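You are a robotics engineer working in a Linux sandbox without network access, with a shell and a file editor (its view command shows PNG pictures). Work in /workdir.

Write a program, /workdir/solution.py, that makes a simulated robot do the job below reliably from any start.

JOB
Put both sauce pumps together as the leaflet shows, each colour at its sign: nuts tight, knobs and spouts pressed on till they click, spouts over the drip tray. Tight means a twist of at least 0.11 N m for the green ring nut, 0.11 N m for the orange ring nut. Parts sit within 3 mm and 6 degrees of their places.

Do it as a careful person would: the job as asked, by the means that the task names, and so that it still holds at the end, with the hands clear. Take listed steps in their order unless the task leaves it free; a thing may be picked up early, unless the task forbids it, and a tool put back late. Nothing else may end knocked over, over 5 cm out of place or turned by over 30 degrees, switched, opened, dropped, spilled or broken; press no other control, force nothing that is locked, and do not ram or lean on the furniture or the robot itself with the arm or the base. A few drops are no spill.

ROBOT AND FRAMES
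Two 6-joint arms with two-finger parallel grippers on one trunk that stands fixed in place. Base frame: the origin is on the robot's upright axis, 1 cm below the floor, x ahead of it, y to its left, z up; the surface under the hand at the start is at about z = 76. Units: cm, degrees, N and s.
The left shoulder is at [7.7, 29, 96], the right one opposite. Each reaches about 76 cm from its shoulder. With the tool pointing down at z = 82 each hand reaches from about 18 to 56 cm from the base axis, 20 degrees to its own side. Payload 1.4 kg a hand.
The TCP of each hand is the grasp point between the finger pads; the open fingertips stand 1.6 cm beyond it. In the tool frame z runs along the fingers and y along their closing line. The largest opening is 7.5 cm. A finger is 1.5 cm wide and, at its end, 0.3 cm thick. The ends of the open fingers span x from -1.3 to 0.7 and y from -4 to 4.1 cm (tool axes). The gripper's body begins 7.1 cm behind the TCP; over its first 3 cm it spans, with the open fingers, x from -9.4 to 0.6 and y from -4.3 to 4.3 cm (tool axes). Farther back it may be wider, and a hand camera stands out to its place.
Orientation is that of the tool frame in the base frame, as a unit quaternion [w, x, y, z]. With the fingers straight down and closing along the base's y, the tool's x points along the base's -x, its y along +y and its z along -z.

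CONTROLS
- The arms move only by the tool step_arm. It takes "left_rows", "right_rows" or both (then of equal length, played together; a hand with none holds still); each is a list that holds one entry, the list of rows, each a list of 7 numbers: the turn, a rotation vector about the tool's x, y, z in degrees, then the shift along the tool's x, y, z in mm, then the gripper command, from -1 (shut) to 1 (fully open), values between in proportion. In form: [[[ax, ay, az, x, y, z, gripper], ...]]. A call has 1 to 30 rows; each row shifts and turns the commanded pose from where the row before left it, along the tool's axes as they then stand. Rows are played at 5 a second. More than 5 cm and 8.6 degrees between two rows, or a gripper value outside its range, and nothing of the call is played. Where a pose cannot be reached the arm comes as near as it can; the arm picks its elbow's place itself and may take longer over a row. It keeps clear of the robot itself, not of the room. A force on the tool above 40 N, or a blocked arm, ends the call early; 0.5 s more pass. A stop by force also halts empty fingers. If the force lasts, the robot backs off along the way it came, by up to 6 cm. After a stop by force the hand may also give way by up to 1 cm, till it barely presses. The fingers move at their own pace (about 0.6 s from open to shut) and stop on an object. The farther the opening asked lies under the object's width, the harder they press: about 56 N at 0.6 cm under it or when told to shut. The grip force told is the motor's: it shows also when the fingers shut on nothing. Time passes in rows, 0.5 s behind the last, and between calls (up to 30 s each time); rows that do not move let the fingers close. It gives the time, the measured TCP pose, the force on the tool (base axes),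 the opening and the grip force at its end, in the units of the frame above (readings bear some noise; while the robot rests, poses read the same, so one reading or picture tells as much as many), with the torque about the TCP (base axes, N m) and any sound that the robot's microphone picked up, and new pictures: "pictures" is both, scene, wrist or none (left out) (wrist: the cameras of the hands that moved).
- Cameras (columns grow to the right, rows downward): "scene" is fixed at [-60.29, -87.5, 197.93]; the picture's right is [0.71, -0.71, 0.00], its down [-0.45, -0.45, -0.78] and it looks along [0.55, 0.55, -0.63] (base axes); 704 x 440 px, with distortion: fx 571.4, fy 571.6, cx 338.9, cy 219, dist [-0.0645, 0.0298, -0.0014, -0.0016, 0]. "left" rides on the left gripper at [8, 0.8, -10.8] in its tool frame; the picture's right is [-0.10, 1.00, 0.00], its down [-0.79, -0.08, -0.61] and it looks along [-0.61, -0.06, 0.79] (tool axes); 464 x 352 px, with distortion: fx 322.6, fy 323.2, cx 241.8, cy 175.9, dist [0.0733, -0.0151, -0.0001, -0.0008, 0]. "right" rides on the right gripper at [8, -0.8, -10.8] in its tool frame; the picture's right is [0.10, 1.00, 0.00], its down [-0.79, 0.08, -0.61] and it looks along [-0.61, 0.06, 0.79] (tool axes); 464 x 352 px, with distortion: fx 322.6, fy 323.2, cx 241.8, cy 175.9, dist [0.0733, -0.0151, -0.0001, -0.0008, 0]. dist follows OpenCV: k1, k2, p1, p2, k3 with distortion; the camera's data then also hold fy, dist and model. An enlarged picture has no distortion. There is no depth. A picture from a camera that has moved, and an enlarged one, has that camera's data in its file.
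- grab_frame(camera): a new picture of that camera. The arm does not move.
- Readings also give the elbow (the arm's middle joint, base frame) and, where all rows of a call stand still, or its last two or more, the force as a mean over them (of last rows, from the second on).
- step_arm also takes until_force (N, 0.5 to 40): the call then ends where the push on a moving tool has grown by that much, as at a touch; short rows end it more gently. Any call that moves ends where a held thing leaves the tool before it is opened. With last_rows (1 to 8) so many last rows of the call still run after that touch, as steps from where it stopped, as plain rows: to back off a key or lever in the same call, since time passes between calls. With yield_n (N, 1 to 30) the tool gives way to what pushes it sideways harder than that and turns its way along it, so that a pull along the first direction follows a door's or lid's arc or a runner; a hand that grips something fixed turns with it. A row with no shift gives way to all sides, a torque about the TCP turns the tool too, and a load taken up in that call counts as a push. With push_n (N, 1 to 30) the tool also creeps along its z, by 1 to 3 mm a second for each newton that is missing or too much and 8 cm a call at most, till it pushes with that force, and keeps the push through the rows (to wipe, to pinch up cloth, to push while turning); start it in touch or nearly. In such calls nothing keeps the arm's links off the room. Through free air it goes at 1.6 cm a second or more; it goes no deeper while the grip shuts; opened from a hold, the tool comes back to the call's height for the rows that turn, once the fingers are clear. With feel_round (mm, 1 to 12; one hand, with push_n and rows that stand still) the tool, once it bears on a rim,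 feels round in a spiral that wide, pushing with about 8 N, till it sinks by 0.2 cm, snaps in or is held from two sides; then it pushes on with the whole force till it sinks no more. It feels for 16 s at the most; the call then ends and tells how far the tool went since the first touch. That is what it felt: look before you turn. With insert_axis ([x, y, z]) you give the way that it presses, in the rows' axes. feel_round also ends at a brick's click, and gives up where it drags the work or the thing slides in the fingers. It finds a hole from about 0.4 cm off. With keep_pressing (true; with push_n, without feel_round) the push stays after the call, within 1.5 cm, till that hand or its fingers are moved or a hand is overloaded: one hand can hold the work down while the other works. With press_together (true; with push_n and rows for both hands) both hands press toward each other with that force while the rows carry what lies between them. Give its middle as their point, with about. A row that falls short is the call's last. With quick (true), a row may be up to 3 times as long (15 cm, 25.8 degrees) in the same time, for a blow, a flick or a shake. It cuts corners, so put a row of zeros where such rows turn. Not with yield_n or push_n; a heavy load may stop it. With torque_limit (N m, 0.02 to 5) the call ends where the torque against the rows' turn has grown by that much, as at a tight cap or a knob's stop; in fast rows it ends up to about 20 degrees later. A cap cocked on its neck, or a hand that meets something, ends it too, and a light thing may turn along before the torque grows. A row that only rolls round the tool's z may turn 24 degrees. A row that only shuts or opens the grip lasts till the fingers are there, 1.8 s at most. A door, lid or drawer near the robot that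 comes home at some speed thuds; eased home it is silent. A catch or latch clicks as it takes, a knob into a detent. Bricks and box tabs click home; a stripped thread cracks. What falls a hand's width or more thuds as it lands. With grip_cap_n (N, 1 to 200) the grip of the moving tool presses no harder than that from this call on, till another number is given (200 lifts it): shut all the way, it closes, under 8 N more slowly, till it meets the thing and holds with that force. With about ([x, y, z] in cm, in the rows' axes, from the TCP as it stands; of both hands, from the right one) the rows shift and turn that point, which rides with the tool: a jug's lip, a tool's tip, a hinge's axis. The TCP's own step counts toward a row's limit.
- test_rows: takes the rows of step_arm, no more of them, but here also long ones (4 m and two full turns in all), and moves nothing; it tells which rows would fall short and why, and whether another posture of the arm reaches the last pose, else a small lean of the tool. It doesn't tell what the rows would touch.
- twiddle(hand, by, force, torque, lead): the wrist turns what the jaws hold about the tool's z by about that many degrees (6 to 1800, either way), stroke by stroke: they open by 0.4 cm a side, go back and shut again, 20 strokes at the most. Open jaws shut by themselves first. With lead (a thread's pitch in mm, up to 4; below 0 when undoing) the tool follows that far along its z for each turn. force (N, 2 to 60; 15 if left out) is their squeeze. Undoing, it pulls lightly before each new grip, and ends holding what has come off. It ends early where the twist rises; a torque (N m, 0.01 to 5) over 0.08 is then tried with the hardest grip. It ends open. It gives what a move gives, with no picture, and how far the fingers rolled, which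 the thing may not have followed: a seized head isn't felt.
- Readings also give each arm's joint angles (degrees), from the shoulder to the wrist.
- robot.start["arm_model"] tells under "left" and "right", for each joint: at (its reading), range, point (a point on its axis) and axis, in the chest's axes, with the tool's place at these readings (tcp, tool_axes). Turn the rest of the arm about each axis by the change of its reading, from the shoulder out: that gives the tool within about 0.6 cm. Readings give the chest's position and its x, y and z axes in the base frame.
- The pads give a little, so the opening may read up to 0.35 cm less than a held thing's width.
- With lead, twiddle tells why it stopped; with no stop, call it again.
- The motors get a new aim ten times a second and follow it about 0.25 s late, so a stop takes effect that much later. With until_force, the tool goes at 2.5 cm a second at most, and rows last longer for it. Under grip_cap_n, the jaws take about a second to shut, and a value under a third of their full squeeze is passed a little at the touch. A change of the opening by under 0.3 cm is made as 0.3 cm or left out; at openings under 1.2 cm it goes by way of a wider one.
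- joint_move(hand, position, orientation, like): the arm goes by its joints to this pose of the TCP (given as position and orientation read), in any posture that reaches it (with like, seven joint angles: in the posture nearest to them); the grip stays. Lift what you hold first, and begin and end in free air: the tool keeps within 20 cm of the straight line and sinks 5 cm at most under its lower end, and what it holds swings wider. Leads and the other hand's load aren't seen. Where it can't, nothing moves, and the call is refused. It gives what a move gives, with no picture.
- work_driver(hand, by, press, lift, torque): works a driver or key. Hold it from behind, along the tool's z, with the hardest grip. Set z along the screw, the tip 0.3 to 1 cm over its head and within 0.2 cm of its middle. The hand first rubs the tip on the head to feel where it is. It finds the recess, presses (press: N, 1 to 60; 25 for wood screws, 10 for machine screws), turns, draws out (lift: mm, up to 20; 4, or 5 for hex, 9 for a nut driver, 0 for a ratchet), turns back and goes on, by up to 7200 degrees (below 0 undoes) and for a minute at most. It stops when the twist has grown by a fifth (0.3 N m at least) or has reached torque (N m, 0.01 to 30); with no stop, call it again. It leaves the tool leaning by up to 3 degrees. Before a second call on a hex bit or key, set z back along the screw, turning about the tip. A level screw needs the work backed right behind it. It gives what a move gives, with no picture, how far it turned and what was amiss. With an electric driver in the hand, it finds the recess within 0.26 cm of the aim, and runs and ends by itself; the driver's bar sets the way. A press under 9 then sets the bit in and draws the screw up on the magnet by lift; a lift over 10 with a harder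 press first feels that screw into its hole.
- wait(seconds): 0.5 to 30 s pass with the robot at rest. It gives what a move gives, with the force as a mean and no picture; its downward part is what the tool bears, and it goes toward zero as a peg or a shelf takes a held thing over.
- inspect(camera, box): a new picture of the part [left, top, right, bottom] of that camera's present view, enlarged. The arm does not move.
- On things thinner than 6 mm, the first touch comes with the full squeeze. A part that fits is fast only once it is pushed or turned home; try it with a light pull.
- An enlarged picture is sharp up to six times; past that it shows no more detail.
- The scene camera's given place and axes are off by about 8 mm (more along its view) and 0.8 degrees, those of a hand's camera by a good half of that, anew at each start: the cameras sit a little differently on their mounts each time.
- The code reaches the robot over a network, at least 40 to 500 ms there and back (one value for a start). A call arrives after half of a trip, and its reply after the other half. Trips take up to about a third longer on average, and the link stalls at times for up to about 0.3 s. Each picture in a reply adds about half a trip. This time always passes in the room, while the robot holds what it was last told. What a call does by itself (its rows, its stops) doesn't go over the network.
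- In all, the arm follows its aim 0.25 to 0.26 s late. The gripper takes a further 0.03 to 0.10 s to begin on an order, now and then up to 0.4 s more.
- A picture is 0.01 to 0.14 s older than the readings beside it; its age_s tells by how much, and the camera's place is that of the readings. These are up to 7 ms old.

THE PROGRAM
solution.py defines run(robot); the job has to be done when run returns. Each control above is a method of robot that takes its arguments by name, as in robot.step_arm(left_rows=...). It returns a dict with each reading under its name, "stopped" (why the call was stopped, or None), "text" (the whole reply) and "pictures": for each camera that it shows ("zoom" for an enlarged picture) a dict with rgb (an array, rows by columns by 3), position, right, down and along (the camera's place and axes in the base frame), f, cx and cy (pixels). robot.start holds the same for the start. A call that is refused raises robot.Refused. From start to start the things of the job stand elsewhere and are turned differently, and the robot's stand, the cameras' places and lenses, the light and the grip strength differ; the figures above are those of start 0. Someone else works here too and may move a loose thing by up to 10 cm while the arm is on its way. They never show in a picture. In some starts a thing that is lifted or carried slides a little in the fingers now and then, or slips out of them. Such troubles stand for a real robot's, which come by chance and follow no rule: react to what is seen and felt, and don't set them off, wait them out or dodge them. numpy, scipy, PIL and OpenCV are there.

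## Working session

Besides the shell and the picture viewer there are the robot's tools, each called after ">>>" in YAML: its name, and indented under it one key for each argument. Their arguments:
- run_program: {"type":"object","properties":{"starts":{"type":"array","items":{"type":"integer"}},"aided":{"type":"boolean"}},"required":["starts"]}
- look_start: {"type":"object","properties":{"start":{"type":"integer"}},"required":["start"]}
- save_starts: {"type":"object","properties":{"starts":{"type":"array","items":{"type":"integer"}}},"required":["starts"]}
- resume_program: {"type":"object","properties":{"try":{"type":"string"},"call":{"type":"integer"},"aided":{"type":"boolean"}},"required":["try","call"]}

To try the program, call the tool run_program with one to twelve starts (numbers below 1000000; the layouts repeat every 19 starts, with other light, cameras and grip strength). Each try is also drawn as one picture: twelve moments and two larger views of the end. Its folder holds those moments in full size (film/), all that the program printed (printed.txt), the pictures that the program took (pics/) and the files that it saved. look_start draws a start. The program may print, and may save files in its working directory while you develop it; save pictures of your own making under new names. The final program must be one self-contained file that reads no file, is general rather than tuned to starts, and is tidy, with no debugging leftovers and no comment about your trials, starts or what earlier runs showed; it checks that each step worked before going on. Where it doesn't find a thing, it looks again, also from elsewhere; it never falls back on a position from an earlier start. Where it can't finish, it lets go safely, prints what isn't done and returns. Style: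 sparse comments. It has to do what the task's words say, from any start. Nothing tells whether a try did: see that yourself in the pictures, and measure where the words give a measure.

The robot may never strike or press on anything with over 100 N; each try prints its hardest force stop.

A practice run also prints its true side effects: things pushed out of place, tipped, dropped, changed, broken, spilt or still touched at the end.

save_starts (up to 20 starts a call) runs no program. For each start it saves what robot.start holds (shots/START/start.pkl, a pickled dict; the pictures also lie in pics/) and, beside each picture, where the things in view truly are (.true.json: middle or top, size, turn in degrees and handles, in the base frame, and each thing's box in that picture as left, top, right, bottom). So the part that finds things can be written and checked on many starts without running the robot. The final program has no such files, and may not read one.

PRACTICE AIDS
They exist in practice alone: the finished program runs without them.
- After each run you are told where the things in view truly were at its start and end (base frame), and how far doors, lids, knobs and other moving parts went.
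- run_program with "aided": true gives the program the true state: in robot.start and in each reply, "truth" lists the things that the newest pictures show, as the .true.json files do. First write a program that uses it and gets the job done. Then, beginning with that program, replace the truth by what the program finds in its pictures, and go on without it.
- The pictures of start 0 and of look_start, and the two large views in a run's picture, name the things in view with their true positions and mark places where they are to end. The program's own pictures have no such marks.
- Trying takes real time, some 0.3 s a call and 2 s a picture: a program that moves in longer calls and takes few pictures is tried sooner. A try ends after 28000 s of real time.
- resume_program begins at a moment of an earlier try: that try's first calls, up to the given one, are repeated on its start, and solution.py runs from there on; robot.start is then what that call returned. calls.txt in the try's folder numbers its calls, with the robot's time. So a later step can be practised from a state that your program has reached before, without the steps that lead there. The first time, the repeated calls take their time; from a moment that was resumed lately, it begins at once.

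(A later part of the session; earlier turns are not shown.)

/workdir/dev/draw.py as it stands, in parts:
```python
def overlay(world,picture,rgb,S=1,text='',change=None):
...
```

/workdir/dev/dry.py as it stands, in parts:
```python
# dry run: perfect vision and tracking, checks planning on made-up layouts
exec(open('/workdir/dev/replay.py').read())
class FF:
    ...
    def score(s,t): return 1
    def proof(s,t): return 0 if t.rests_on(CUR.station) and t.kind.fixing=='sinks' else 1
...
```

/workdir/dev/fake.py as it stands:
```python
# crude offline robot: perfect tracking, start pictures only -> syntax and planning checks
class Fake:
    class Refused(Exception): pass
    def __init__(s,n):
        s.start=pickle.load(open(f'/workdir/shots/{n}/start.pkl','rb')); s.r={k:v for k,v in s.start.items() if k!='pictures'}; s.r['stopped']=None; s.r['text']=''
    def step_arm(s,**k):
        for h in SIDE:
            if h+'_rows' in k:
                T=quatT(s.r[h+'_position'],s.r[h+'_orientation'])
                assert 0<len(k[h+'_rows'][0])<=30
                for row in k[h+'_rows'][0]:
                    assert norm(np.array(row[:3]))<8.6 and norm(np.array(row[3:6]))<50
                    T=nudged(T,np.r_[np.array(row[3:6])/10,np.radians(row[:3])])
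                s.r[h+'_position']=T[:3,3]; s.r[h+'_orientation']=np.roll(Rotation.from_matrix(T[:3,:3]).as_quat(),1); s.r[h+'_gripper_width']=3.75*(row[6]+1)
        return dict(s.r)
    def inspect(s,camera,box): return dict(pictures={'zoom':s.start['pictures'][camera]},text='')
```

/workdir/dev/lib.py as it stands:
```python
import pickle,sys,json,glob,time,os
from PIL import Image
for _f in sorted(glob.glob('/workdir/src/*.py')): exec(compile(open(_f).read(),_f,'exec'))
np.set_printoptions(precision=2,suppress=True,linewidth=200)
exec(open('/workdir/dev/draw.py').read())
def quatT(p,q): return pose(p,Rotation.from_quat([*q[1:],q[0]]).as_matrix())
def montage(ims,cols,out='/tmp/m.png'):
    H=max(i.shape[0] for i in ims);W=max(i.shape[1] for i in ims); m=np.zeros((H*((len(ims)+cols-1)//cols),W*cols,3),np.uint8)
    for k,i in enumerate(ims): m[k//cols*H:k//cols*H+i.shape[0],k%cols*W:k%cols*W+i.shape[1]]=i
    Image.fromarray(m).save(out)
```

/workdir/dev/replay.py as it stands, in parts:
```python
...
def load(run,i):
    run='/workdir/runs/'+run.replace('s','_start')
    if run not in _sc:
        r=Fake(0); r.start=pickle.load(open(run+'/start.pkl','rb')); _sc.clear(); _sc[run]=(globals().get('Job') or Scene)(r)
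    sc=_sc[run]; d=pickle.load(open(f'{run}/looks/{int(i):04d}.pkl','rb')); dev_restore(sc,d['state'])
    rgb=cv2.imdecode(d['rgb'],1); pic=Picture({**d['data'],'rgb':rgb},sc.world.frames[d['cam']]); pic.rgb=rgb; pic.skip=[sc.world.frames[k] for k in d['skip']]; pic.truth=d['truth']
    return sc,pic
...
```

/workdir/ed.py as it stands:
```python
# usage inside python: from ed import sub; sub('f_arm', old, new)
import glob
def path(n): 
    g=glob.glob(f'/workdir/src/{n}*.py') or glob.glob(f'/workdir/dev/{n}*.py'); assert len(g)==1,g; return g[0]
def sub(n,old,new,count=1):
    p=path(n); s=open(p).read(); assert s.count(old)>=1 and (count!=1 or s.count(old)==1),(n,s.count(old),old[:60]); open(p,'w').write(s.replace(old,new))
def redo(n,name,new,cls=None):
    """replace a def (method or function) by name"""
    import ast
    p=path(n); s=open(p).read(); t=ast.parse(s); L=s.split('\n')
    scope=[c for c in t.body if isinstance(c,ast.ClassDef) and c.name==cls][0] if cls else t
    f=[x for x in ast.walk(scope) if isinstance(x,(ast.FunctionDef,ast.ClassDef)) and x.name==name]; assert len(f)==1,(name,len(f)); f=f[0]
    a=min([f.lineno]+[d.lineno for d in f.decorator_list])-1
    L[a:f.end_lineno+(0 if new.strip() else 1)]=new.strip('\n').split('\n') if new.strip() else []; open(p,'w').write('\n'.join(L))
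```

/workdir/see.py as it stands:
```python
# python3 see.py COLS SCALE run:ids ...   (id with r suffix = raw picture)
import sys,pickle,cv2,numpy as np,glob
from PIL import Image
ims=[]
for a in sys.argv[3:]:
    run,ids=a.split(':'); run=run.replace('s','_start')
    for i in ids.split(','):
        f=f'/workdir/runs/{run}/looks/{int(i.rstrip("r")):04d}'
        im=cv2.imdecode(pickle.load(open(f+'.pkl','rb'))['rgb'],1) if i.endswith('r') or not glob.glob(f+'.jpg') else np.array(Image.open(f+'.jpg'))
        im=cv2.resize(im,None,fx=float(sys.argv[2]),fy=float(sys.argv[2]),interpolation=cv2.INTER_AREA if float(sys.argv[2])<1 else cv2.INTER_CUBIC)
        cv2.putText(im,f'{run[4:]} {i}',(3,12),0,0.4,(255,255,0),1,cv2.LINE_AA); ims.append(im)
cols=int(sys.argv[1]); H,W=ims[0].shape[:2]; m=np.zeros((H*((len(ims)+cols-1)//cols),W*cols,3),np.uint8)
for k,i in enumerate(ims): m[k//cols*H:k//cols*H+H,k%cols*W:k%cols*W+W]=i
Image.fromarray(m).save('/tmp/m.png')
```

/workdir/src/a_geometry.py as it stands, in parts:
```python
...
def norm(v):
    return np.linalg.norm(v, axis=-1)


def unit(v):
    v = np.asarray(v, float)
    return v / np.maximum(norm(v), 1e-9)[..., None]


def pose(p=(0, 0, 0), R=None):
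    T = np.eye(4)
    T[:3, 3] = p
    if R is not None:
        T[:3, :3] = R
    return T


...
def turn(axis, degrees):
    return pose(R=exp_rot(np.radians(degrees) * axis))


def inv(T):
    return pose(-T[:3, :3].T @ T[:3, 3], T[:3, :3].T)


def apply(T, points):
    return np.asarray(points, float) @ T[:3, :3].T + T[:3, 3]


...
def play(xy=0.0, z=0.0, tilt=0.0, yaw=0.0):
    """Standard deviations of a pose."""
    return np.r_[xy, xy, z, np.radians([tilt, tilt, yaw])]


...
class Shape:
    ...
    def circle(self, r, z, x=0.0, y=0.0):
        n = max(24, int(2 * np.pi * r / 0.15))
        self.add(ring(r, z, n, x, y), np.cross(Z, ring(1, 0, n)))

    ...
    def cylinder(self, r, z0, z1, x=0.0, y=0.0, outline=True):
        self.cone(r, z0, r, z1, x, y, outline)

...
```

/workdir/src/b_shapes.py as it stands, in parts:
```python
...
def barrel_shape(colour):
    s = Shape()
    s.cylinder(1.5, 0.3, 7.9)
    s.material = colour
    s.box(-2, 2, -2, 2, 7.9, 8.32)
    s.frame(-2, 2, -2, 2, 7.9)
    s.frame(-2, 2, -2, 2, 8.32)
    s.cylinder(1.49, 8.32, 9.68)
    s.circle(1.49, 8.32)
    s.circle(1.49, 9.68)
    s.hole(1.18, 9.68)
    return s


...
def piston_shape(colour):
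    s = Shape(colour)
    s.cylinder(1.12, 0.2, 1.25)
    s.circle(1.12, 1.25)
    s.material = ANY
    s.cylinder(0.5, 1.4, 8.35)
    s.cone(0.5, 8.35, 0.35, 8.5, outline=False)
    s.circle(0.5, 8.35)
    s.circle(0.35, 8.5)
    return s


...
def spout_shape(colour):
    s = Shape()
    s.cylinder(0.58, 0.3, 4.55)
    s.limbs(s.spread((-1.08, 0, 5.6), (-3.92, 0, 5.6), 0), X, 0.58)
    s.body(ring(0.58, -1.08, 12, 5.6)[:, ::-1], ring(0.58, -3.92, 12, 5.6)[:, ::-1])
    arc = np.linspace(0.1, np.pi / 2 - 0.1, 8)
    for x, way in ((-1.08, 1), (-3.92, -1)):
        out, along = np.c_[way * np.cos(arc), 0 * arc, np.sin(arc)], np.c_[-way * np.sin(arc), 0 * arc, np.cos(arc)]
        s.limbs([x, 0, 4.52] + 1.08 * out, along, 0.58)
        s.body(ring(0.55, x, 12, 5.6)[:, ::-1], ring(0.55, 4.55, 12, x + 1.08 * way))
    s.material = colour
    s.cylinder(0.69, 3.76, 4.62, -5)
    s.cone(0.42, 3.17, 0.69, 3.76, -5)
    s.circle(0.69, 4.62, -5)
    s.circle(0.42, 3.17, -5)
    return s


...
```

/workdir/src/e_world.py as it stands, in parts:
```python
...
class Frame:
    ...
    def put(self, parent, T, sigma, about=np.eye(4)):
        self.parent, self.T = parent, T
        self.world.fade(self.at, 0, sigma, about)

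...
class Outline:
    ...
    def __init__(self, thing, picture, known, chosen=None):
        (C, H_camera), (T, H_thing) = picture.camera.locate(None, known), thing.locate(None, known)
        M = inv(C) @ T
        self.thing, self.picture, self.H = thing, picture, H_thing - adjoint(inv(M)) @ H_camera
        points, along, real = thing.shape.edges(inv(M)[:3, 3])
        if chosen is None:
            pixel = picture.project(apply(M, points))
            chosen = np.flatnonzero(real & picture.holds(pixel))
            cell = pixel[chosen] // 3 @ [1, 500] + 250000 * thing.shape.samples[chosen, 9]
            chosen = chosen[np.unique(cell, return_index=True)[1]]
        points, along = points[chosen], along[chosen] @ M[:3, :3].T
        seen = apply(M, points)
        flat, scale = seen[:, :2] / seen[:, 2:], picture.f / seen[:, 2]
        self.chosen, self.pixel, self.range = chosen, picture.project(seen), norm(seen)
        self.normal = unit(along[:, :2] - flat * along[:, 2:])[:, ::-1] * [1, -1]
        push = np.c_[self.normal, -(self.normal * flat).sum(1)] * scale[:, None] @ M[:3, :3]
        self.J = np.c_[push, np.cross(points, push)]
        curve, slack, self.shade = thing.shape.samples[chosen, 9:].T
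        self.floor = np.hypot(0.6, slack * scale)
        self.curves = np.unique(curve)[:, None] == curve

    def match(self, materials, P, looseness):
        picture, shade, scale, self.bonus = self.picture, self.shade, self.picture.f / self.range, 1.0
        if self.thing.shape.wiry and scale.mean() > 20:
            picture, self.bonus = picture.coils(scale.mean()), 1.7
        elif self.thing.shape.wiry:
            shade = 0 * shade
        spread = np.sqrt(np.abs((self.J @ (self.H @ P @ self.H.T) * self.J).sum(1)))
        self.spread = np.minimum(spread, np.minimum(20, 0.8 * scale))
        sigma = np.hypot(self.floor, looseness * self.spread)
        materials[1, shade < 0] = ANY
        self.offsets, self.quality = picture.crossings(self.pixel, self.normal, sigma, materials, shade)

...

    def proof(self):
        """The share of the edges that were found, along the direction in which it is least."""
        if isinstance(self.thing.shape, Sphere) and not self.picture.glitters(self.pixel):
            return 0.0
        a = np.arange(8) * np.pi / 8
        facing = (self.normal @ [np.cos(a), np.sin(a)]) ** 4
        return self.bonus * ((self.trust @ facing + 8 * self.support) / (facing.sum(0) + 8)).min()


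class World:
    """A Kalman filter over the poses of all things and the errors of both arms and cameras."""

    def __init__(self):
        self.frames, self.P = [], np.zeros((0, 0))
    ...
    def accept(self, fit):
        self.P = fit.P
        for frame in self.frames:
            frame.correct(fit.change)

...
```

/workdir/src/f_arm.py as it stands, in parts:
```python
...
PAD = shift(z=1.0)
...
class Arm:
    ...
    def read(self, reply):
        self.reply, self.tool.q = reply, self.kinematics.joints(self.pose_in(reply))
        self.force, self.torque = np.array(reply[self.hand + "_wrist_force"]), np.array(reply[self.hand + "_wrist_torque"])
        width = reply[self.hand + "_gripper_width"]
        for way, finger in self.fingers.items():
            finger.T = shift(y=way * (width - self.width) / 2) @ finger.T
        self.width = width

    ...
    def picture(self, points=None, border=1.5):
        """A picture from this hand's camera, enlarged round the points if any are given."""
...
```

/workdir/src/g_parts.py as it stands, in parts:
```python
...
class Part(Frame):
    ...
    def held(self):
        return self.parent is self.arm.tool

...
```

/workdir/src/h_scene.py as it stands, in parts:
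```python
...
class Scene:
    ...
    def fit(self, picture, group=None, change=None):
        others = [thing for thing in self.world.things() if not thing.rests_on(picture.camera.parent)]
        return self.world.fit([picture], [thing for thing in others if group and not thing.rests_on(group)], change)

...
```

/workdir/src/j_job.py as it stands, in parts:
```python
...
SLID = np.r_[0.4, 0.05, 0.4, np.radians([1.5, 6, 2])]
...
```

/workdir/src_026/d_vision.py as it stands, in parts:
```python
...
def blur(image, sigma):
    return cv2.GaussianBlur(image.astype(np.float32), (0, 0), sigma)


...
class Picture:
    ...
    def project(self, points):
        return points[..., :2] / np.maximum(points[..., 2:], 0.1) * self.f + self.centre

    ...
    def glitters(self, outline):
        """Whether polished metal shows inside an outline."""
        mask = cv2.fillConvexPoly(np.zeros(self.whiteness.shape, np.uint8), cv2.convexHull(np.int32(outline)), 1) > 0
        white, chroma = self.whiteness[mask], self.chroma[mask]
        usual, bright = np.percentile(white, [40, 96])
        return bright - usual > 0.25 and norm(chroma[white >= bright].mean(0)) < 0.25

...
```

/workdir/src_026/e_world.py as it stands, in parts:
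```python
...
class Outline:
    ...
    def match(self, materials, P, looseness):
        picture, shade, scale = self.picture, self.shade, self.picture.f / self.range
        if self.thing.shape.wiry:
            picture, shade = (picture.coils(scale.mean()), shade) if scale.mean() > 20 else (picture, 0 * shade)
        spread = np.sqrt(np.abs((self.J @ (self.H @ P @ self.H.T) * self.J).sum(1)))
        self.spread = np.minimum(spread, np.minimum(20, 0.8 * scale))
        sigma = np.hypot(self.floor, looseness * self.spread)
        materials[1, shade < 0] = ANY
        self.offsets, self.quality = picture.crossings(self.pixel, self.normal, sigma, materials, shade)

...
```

```bash
cd /workdir && cat > e.py <<'EOF'
import re,glob,collections
r=collections.defaultdict(list); w=collections.defaultdict(list)
for f in sorted(glob.glob('runs/027*/printed.txt')):
    L=open(f).read().split('\n'); cur=None
    for i,l in enumerate(L):
        if l.startswith('=='): cur=l.split()[2]
        m=re.search(r'likeliest\[\d+\] \w+ (\w+) score (\S+) proof (\S+) station (\S+)',l)
        if m:
            kind='sight' if any('sight[' in x for x in L[i+1:i+4]) else 'seat'
            r[m[1],kind].append(f'{float(m[2])*100:.0f}/{float(m[3])*100:.0f}')
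        m=re.search(r'grip\[\d+\] \w+ \(0, \S+\) width (\S+)',l)
        if m: w[cur].append(float(m[1]))
for k in sorted(r): print(k,*sorted(r[k]))
for k in w: print(k,sorted(set(w[k])))
EOF
python3 e.py; python3 see.py 4 1 027s23:345r,353r,345,353 027s22:200r,202r,204r,206r
```

```text
('ball', 'sight') 16/42 21/53 22/56 23/57 23/60 23/66 23/67 24/62 24/63 24/63 25/63 25/64 26/61 27/70 27/71
('barrel', 'seat') 71/75 72/76 72/79 77/78 78/80 80/84
('barrel', 'sight') 72/73 72/78 73/74 73/76 74/76 74/77 74/79 75/76 75/76 76/77 76/81 76/82 76/82 77/79 77/82 77/83 77/85 80/87
('collar', 'seat') 68/83 72/83
('collar', 'sight') 52/72 55/64 55/69 58/78 59/77 59/81
('jar', 'seat') 79/81 80/78 80/83 80/84 81/82 81/86 82/84 83/88
('jar', 'sight') 65/72 72/84 74/77 74/80 74/83 75/75 75/76 75/77 75/77 75/78 75/85 76/81 77/79 77/83 77/87 78/83 78/83 78/83 78/86 79/82 79/83 79/84 79/84 79/84 79/86
('knob', 'seat') 66/65 67/71
('knob', 'sight') 52/69 57/78 57/82 58/82 61/82
('lid', 'seat') 60/59 75/84 76/84 76/87 83/86 83/87 83/88 85/88
('lid', 'sight') 69/74 70/79 71/74 71/75 71/79 71/87 72/75 72/78 73/84 73/85 73/86 74/85 74/86 74/86 76/87 77/86 78/83 78/83 78/83 78/85 78/86 78/86 79/87 81/87 81/88 81/88
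('nut', 'seat') 50/61 64/83
('nut', 'sight') 67/73 67/76 68/77 69/78
('piston', 'seat') 68/78 71/78
('piston', 'sight') 68/73 69/72 70/73 70/74 72/78 74/84 75/84
('spout', 'seat') 66/73 68/73 68/73 69/74 69/74 69/74 69/75
('spout', 'sight') 32/41 32/41 34/38
('spring', 'sight') 33/58 34/51 38/104 39/61 43/37 44/58 46/57 46/57 46/72 49/101 51/80 56/115
jar [5.55, 5.56, 5.57, 5.58]
lid [5.7, 5.71, 5.73, 5.75]
barrel [2.83, 2.85, 2.92]
ball [0.75, 1.46, 1.47, 1.5, 1.9, 1.94, 1.98, 2.38]
spring [2.13, 2.14, 2.17, 2.18]
piston [0.9]
nut [3.82, 3.84, 3.86, 3.87, 3.9, 3.92, 3.94, 3.95]
collar [2.02, 2.11]
knob [3.3]
spout [1.09]
```

View /tmp/m.png

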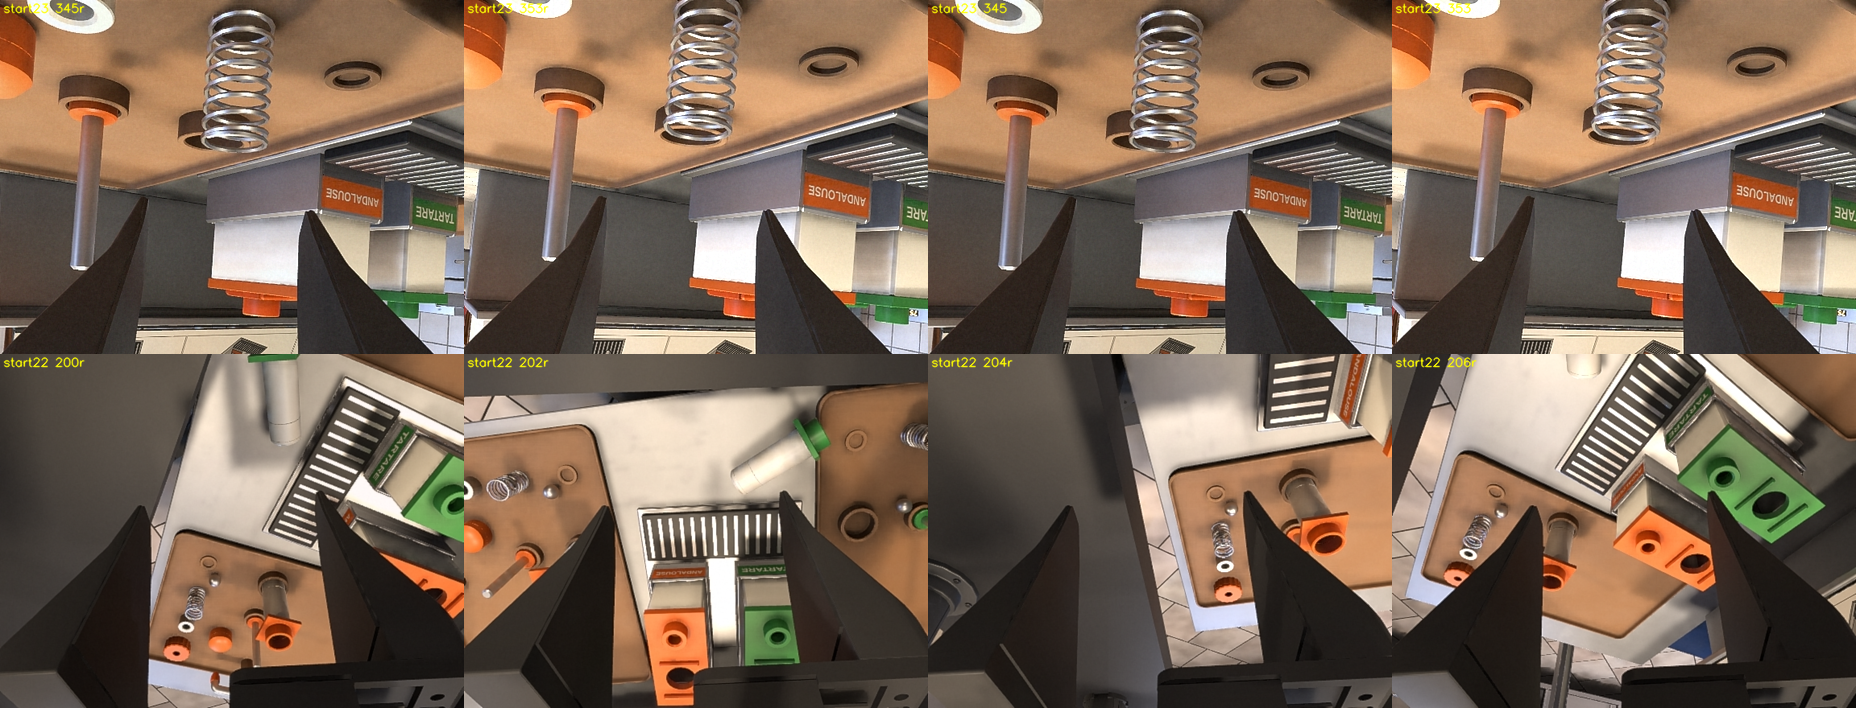

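```bash
cd /workdir && rm -rf src_027 && cp -r src src_027 && cat > e.py <<'EOF'
from ed import *
redo('d_vision','coils','''
    def coils(self, axis):
        """The same view, with edges only round the patches where fine wires cross an axis (given in pixels a cm)."""
        def filtered(image, operation, length, width):
            half = int(length * norm(axis) / 2) + 2
            grid = np.mgrid[-half:half + 1, -half:half + 1].T @ [unit(axis), unit(axis)[::-1] * [1, -1]]
            kernel = (np.abs(grid) <= np.maximum(np.multiply([length, width], norm(axis) / 2), [1.5, 0.5])).all(-1)
            return cv2.morphologyEx(image, operation, np.uint8(kernel))

        fine = np.log(filtered(self.brightness, cv2.MORPH_CLOSE, K1, 0) / filtered(self.brightness, cv2.MORPH_OPEN, K1, 0))
        patches = np.clip((fine - 0.025 - 1.5 * np.percentile(fine, 30)) / 0.08, 0, 1)
        patches = blur(filtered(filtered(patches, cv2.MORPH_CLOSE, K2, 0.1), cv2.MORPH_OPEN, K3, 0.25), 1)
        view = copy.copy(self)
        view.gx, view.gy = (cv2.Scharr(np.dstack([patches] * 3), -1, *order) / 220 for order in ((1, 0), (0, 1)))
        return view
''')
sub('e_world','picture.coils(scale.mean()), 1.7','picture.coils(self.axis), 1.7')
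sub('e_world','''        self.curves = np.unique(curve)[:, None] == curve
''','''        self.curves = np.unique(curve)[:, None] == curve
        self.axis = unit(picture.project(apply(M, Z)) - picture.project(M[:3, 3])) * picture.f / max(M[2, 3], 5)
''')
EOF
python3 e.py; cat > /tmp/t.py <<'EOF'
exec(open('/workdir/dev/replay.py').read())
import re
cases=[]
for d in sorted(glob.glob('runs/027_start*')+glob.glob('runs/026_start6')):
    run=d[5:].replace('_start','s')
    for m in re.finditer(r'sees\[(\d+)\] (\w+ spring) (\w+)',open(d+'/printed.txt').read()): cases.append((run,int(m[1]),m[2]))
cases=[c for c in cases if not (c[0]=='027s23' and c[1]>362)]
print([c[1] for c in cases])
for K1,K2,K3 in ((0.45,0.55,0.55),(0.55,0.55,0.55),(0.65,0.55,0.55),(0.65,0.65,0.75),(0.55,0.65,0.75)):
    out=[]
    for run,i,n in cases:
        sc,pic=load(run,i); part=[p for p in sc.parts if p.name==n][0]; out.append(int(100*sc.fit(pic).proof(part)))
    print(K1,K2,K3,out)
EOF
python3 /tmp/t.py
```

```text
[47, 318, 321, 323, 326, 359, 361, 320, 322, 342, 345, 350, 353, 358, 361, 402, 424, 427, 447, 450, 453, 475, 360, 363, 393, 396, 398, 418]
0.45 0.55 0.55 [79, 0, 65, 54, 70, 58, 71, 69, 70, 5, 25, 78, 37, 78, 33, 65, 59, 72, 0, 35, 74, 3, 50, 70, 1, 90, 83, 1]
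0.55 0.55 0.55 [77, 0, 61, 51, 62, 56, 63, 67, 69, 4, 22, 68, 36, 67, 35, 68, 59, 52, 0, 31, 64, 5, 40, 55, 0, 79, 73, 1]
0.65 0.55 0.55 [77, 3, 59, 36, 56, 51, 63, 66, 67, 40, 20, 68, 31, 67, 34, 67, 58, 43, 0, 30, 57, 5, 40, 51, 0, 77, 66, 6]
0.65 0.65 0.75 [78, 1, 59, 32, 57, 59, 63, 66, 67, 38, 21, 68, 33, 67, 37, 68, 58, 45, 1, 31, 57, 5, 40, 51, 0, 76, 54, 6]
0.55 0.65 0.75 [77, 0, 61, 57, 60, 53, 64, 67, 68, 2, 22, 67, 37, 67, 36, 69, 58, 47, 2, 31, 63, 5, 39, 57, 0, 80, 62, 2]
```

```bash
cd /workdir && cat > /tmp/t2.py <<'EOF'
exec(open('/workdir/dev/replay.py').read())
K1,K2,K3=0.55,0.55,0.55
ims=[]
for run,i,n in (('027s23',345,'orange spring'),('027s23',353,'orange spring'),('027s24',450,'orange spring'),('027s26',360,'green spring')):
    sc,pic=load(run,i); part=[p for p in sc.parts if p.name==n][0]; f=sc.fit(pic)
    o=[o for o in f.outlines if o.thing is part][0]; v=pic.coils(o.axis)
    ims.append(overlay(sc.world,pic,pic.rgb,1,'',f.change))
    g=np.uint8(np.clip(np.hypot(v.gx,v.gy)*3000,0,255)).copy()
    for p,t in zip(o.pixel,o.trust): cv2.circle(g,(int(p[0]),int(p[1])),1,(0,255,0) if t>0.4 else (255,0,0),-1)
    ims.append(g); print(o.axis,o.support,f.proof(part))
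montage(ims,4)
EOF
python3 /tmp/t2.py
```

```text
[-2.03 30.22] 0.4844387064475785 0.22645642798586715
[-2.45 30.94] 0.6050409185555747 0.364766694200648
[-1.38 29.07] 0.5323777263713455 0.31047879974779563
[ 1.74 30.13] 0.5738842596369859 0.40630287425251177
```

View /tmp/m.png

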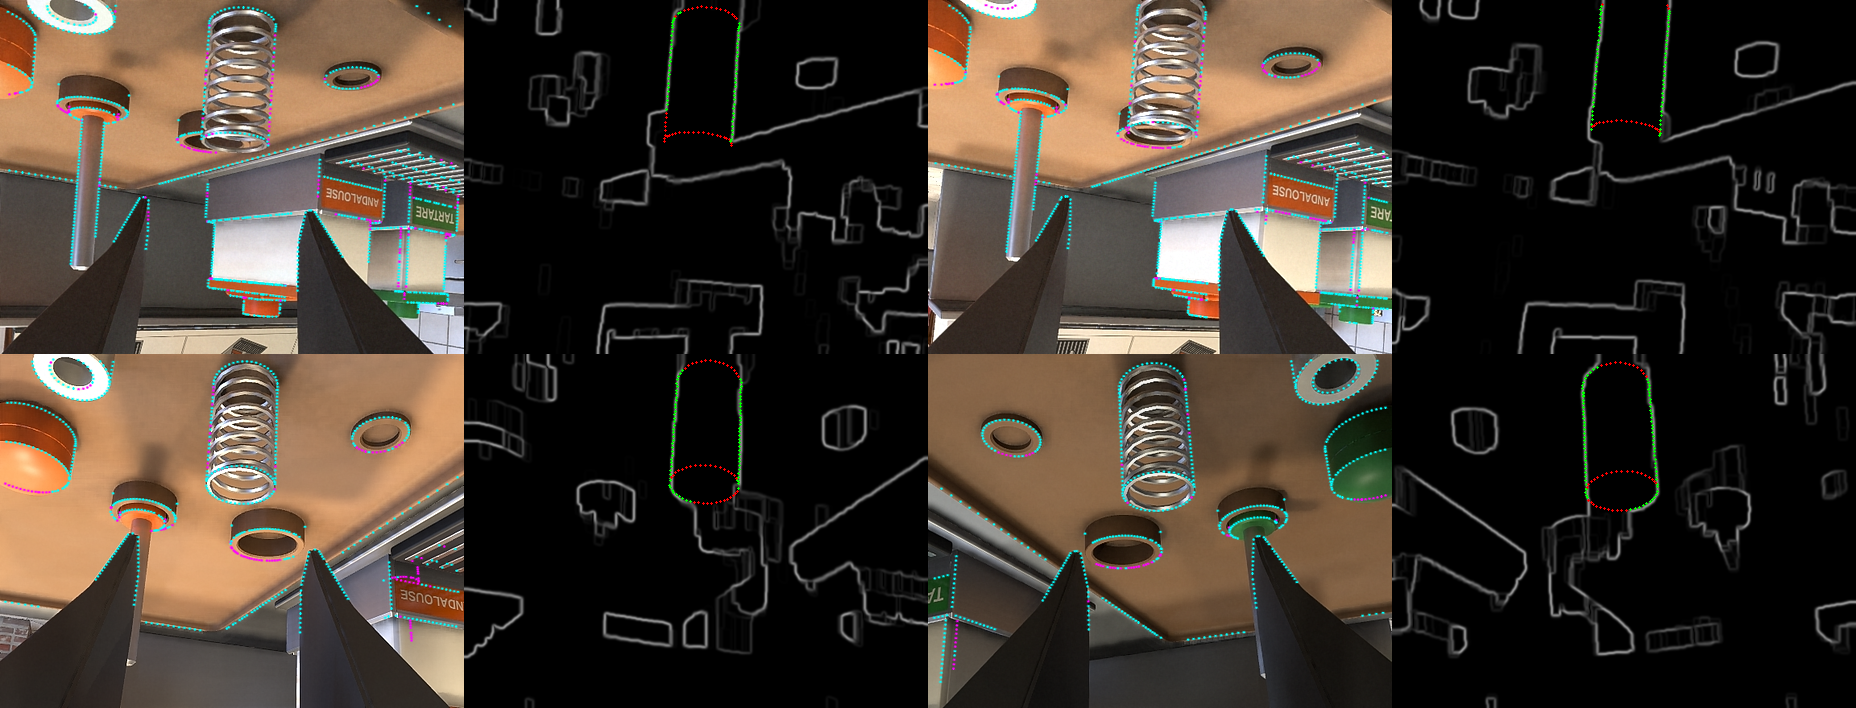

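```bash
cd /workdir && sed -i 's/for K1,K2,K3 in .*/for K1,K2,K3 in ((0.35,0.55,0.55),(0.45,0.55,0.55),(0.45,0.45,0.65)):/; s/out.append(int(100\*sc.fit(pic).proof(part)))/f=sc.fit(pic); out.append("%d\/%d"%(100*f.proof(part),100*max([o.support for o in f.outlines if o.thing is part]+[0])))/; s/print(K1,K2,K3,out)/print(K1,K2,K3,*out)/' /tmp/t.py && python3 /tmp/t.py
```

```text
[47, 318, 321, 323, 326, 359, 361, 320, 322, 342, 345, 350, 353, 358, 361, 402, 424, 427, 447, 450, 453, 475, 360, 363, 393, 396, 398, 418]
0.35 0.55 0.55 78/66 0/2 66/64 55/58 73/61 66/47 77/60 80/63 85/67 1/2 29/55 92/69 37/62 95/72 35/60 74/64 62/61 73/63 1/2 52/60 82/68 2/6 54/61 76/64 1/2 94/70 90/68 0/0
0.45 0.55 0.55 79/66 0/2 65/63 54/56 70/58 58/48 71/59 69/63 70/65 5/3 25/52 78/66 37/61 78/67 33/56 65/56 59/58 72/63 0/0 35/53 74/66 3/7 50/60 70/64 1/2 90/69 83/67 1/4
0.45 0.45 0.65 80/67 0/2 65/62 61/60 66/57 59/45 69/58 68/60 68/60 0/1 36/57 78/67 36/60 77/67 37/62 72/61 59/60 72/62 0/1 74/63 68/65 1/2 55/61 69/64 3/8 89/68 81/66 0/0
```

```bash
cd /workdir && grep -E 'sight\[.*(barrel|piston|spout)' runs/027_start26/printed.txt | cut -c1-140
```

```text
  sight[228] green barrel 0.72 off [ 0.45  0.43 10.68] yaw 0.7 tilt 0.7 pad [ 0.04 -0.02  9.8 ] lean 41.1
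  sight[234] green barrel 0.72 off [-0.33 -0.4   8.73] yaw -0.6 tilt 0.8 pad [ 0.05 -0.02  9.81] lean 40.1
  sight[238] green barrel 0.76 off [0.18 0.02 8.45] yaw 0.3 tilt 0.5 pad [ 0.04 -0.01  9.82] lean 39.9
  sight[242] green barrel 0.77 off [0.17 0.05 8.34] yaw 0.1 tilt 0.2 pad [ 0.04 -0.01  9.82] lean 39.8
  sight[278] orange barrel 0.77 off [-0.49 -0.1  11.83] yaw -0.3 tilt 1.1 pad [0.1  0.01 9.34] lean 30.2
  sight[283] orange barrel 0.74 off [-0.08  0.11  7.88] yaw 0.7 tilt 1.3 pad [0.34 0.07 9.63] lean 29.4
  sight[286] orange barrel 0.73 off [ 0.   -0.02  8.32] yaw -0.3 tilt 0.3 pad [0.34 0.07 9.64] lean 29.4
  sight[441] green piston 0.72 off [-0.31  0.07  4.88] yaw 0.1 tilt 0.5 pad [0.02 0.01 6.56] lean 40.2
  sight[447] green piston 0.74 off [-0.11  0.06  3.63] yaw -0.5 tilt 0.5 pad [0.01 0.01 6.56] lean 40.2
  sight[453] green piston 0.75 off [0.06 0.06 3.77] yaw -0.3 tilt 0.2 pad [0.   0.02 6.57] lean 40.2
  sight[474] orange piston 0.68 off [-0.86  0.19 10.5 ] yaw 0.3 tilt 0.8 pad [-0.04 -0.02  6.43] lean 30.6
  sight[480] orange piston 0.70 off [ 0.1  -0.04  3.83] yaw 0.1 tilt 0.5 pad [ 0.01 -0.01  6.4 ] lean 30.2
  sight[486] orange piston 0.69 off [ 0.14 -0.21  3.89] yaw -0.4 tilt 0.5 pad [ 0.02 -0.01  6.4 ] lean 30.2
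  sight[492] orange piston 0.70 off [ 0.16 -0.16  4.08] yaw -0.1 tilt 0.3 pad [ 0.03 -0.01  6.4 ] lean 30.1
  sight[940] green spout 0.32 off [0.81 0.5  6.09] yaw -0.4 tilt 1.3 pad [-0.16  0.05  4.28] lean 26.8
  sight[945] green spout 0.34 off [-0.91 -0.45  2.  ] yaw -0.5 tilt 0.1 pad [-0.17  0.04  4.26] lean 26.3
  sight[950] green spout 0.32 off [ 0.01 -0.    1.81] yaw -0.1 tilt 0.3 pad [-0.17  0.03  4.24] lean 26.2
```

```bash
cd /workdir && python3 see.py 4 1 027s26:228r,278r,474r,940r,228,278,474,940
```

```text
(no output)
```

View /tmp/m.png

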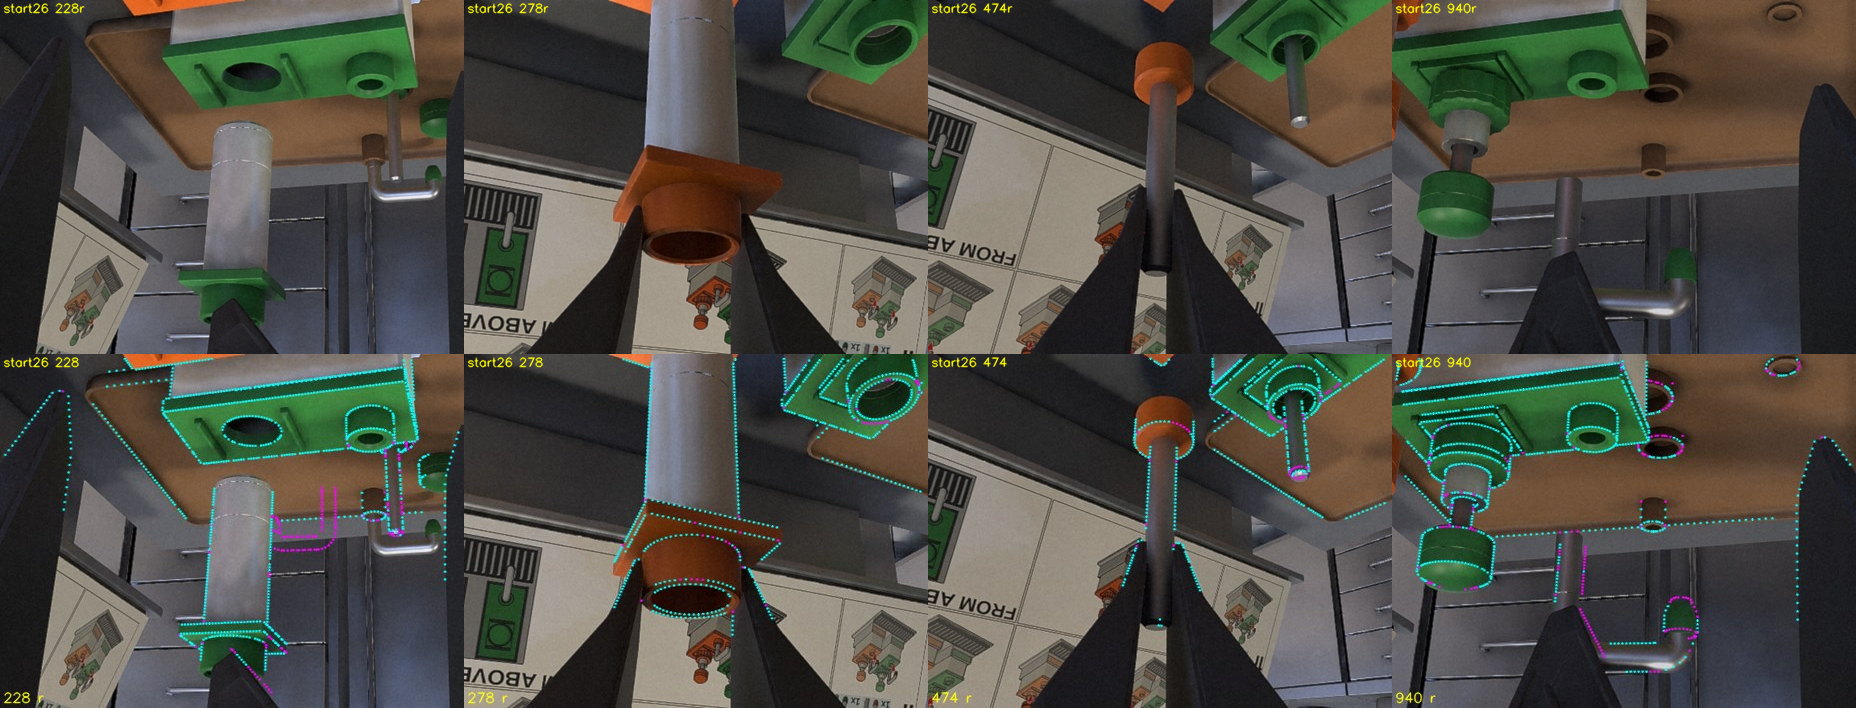

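```bash
cd /workdir && cat > e.py <<'EOF'
from ed import *
sub('d_vision','K1','0.42',0); sub('d_vision','K2','0.45'); sub('d_vision','K3','0.65')
sub('e_world','''        picture, shade, scale, self.bonus = self.picture, self.shade, self.picture.f / self.range, 1.0
        if self.thing.shape.wiry and scale.mean() > 20:
            picture, self.bonus = picture.coils(self.axis), 1.7
''','''        picture, shade, scale = self.picture, self.shade, self.picture.f / self.range
        self.coiled = self.thing.shape.wiry and scale.mean() > 20
        if self.coiled:
            picture = picture.coils(scale.mean() * self.axis)
''')
sub('e_world',''' - picture.project(M[:3, 3])) * picture.f / max(M[2, 3], 5)''',''' - picture.project(M[:3, 3]))''')
redo('e_world','proof','''
    def proof(self):
        """The share of the edges that were found, along the direction in which it is least."""
        if self.coiled:
            return 1.15 * self.support
        a = np.arange(8) * np.pi / 8
        facing = (self.normal @ [np.cos(a), np.sin(a)]) ** 4
        share = ((self.trust @ facing + 8 * self.support) / (facing.sum(0) + 8)).min()
        if isinstance(self.thing.shape, Sphere):
            sectors = np.unique(np.degrees(np.arctan2(*self.normal.T)) // 30)
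            share *= 0.9 * len(sectors) / 12 * self.picture.glitters(self.pixel)
        return share
''','Outline')
sub('b_shapes','''    s.cylinder(1.5, 0.3, 7.9)
''','''    s.cylinder(1.5, 0.3, 7.9)
    s.circle(1.5, 0.3)
''')
sub('b_shapes','''    s.circle(1.12, 1.25)
''','''    s.circle(1.12, 0.2)
    s.circle(1.12, 1.25)
''')
sub('b_shapes','''    s.cylinder(0.58, 0.3, 4.55)
''','''    s.cylinder(0.58, 0.3, 4.55)
    s.circle(0.58, 0.3)
''')
EOF
python3 e.py; cat > /tmp/t3.py <<'EOF'
exec(open('/workdir/dev/replay.py').read())
ims=[]
for run,i in (('027s26',228),('027s26',238),('027s26',474),('027s26',453),('027s26',480),('027s26',945),('027s26',950)):
    sc,pic=load(run,i); p=[p for p in sc.parts if p.held()][0]; pics=[load(run,i-1)[1],pic]
    if 'spout' in p.name:
        best=[]
        T0=p.T
        for a in (-20,-14,-7,7,14,20):
            p.put(p.parent,T0@turn(Z,a),SLID+play(yaw=4),inv(p.T)@PAD); best.append((sc.world.fit(pics).score(p),a))
        print(best); p.put(p.parent,T0@turn(Z,max(best)[1]),SLID+play(yaw=4),inv(p.T)@PAD)
    f=sc.world.fit(pics); sc.world.accept(f)
    c=pic.project(apply(inv(pic.camera.pose())@p.pose(),(0,0,0.3))).astype(int); S=4
    im=overlay(sc.world,pic,pic.rgb,S); im=np.pad(im,((400,400),(400,400),(0,0))); ims.append(im[400+c[1]*S-150:400+c[1]*S+150,400+c[0]*S-220:400+c[0]*S+220])
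montage(ims,4)
EOF
python3 /tmp/t3.py
```

```text
[(np.float64(0.6578120020247797), -20), (np.float64(0.6628886122924719), -14), (np.float64(0.6431935292211859), -7), (np.float64(0.2612998917649003), 7), (np.float64(0.24037608133294736), 14), (np.float64(0.21426786967750946), 20)]
[(np.float64(0.6703141570214429), -20), (np.float64(0.6600969730064608), -14), (np.float64(0.5959160027887638), -7), (np.float64(0.2649818368209157), 7), (np.float64(0.2463497923013684), 14), (np.float64(0.21850957632634882), 20)]
```

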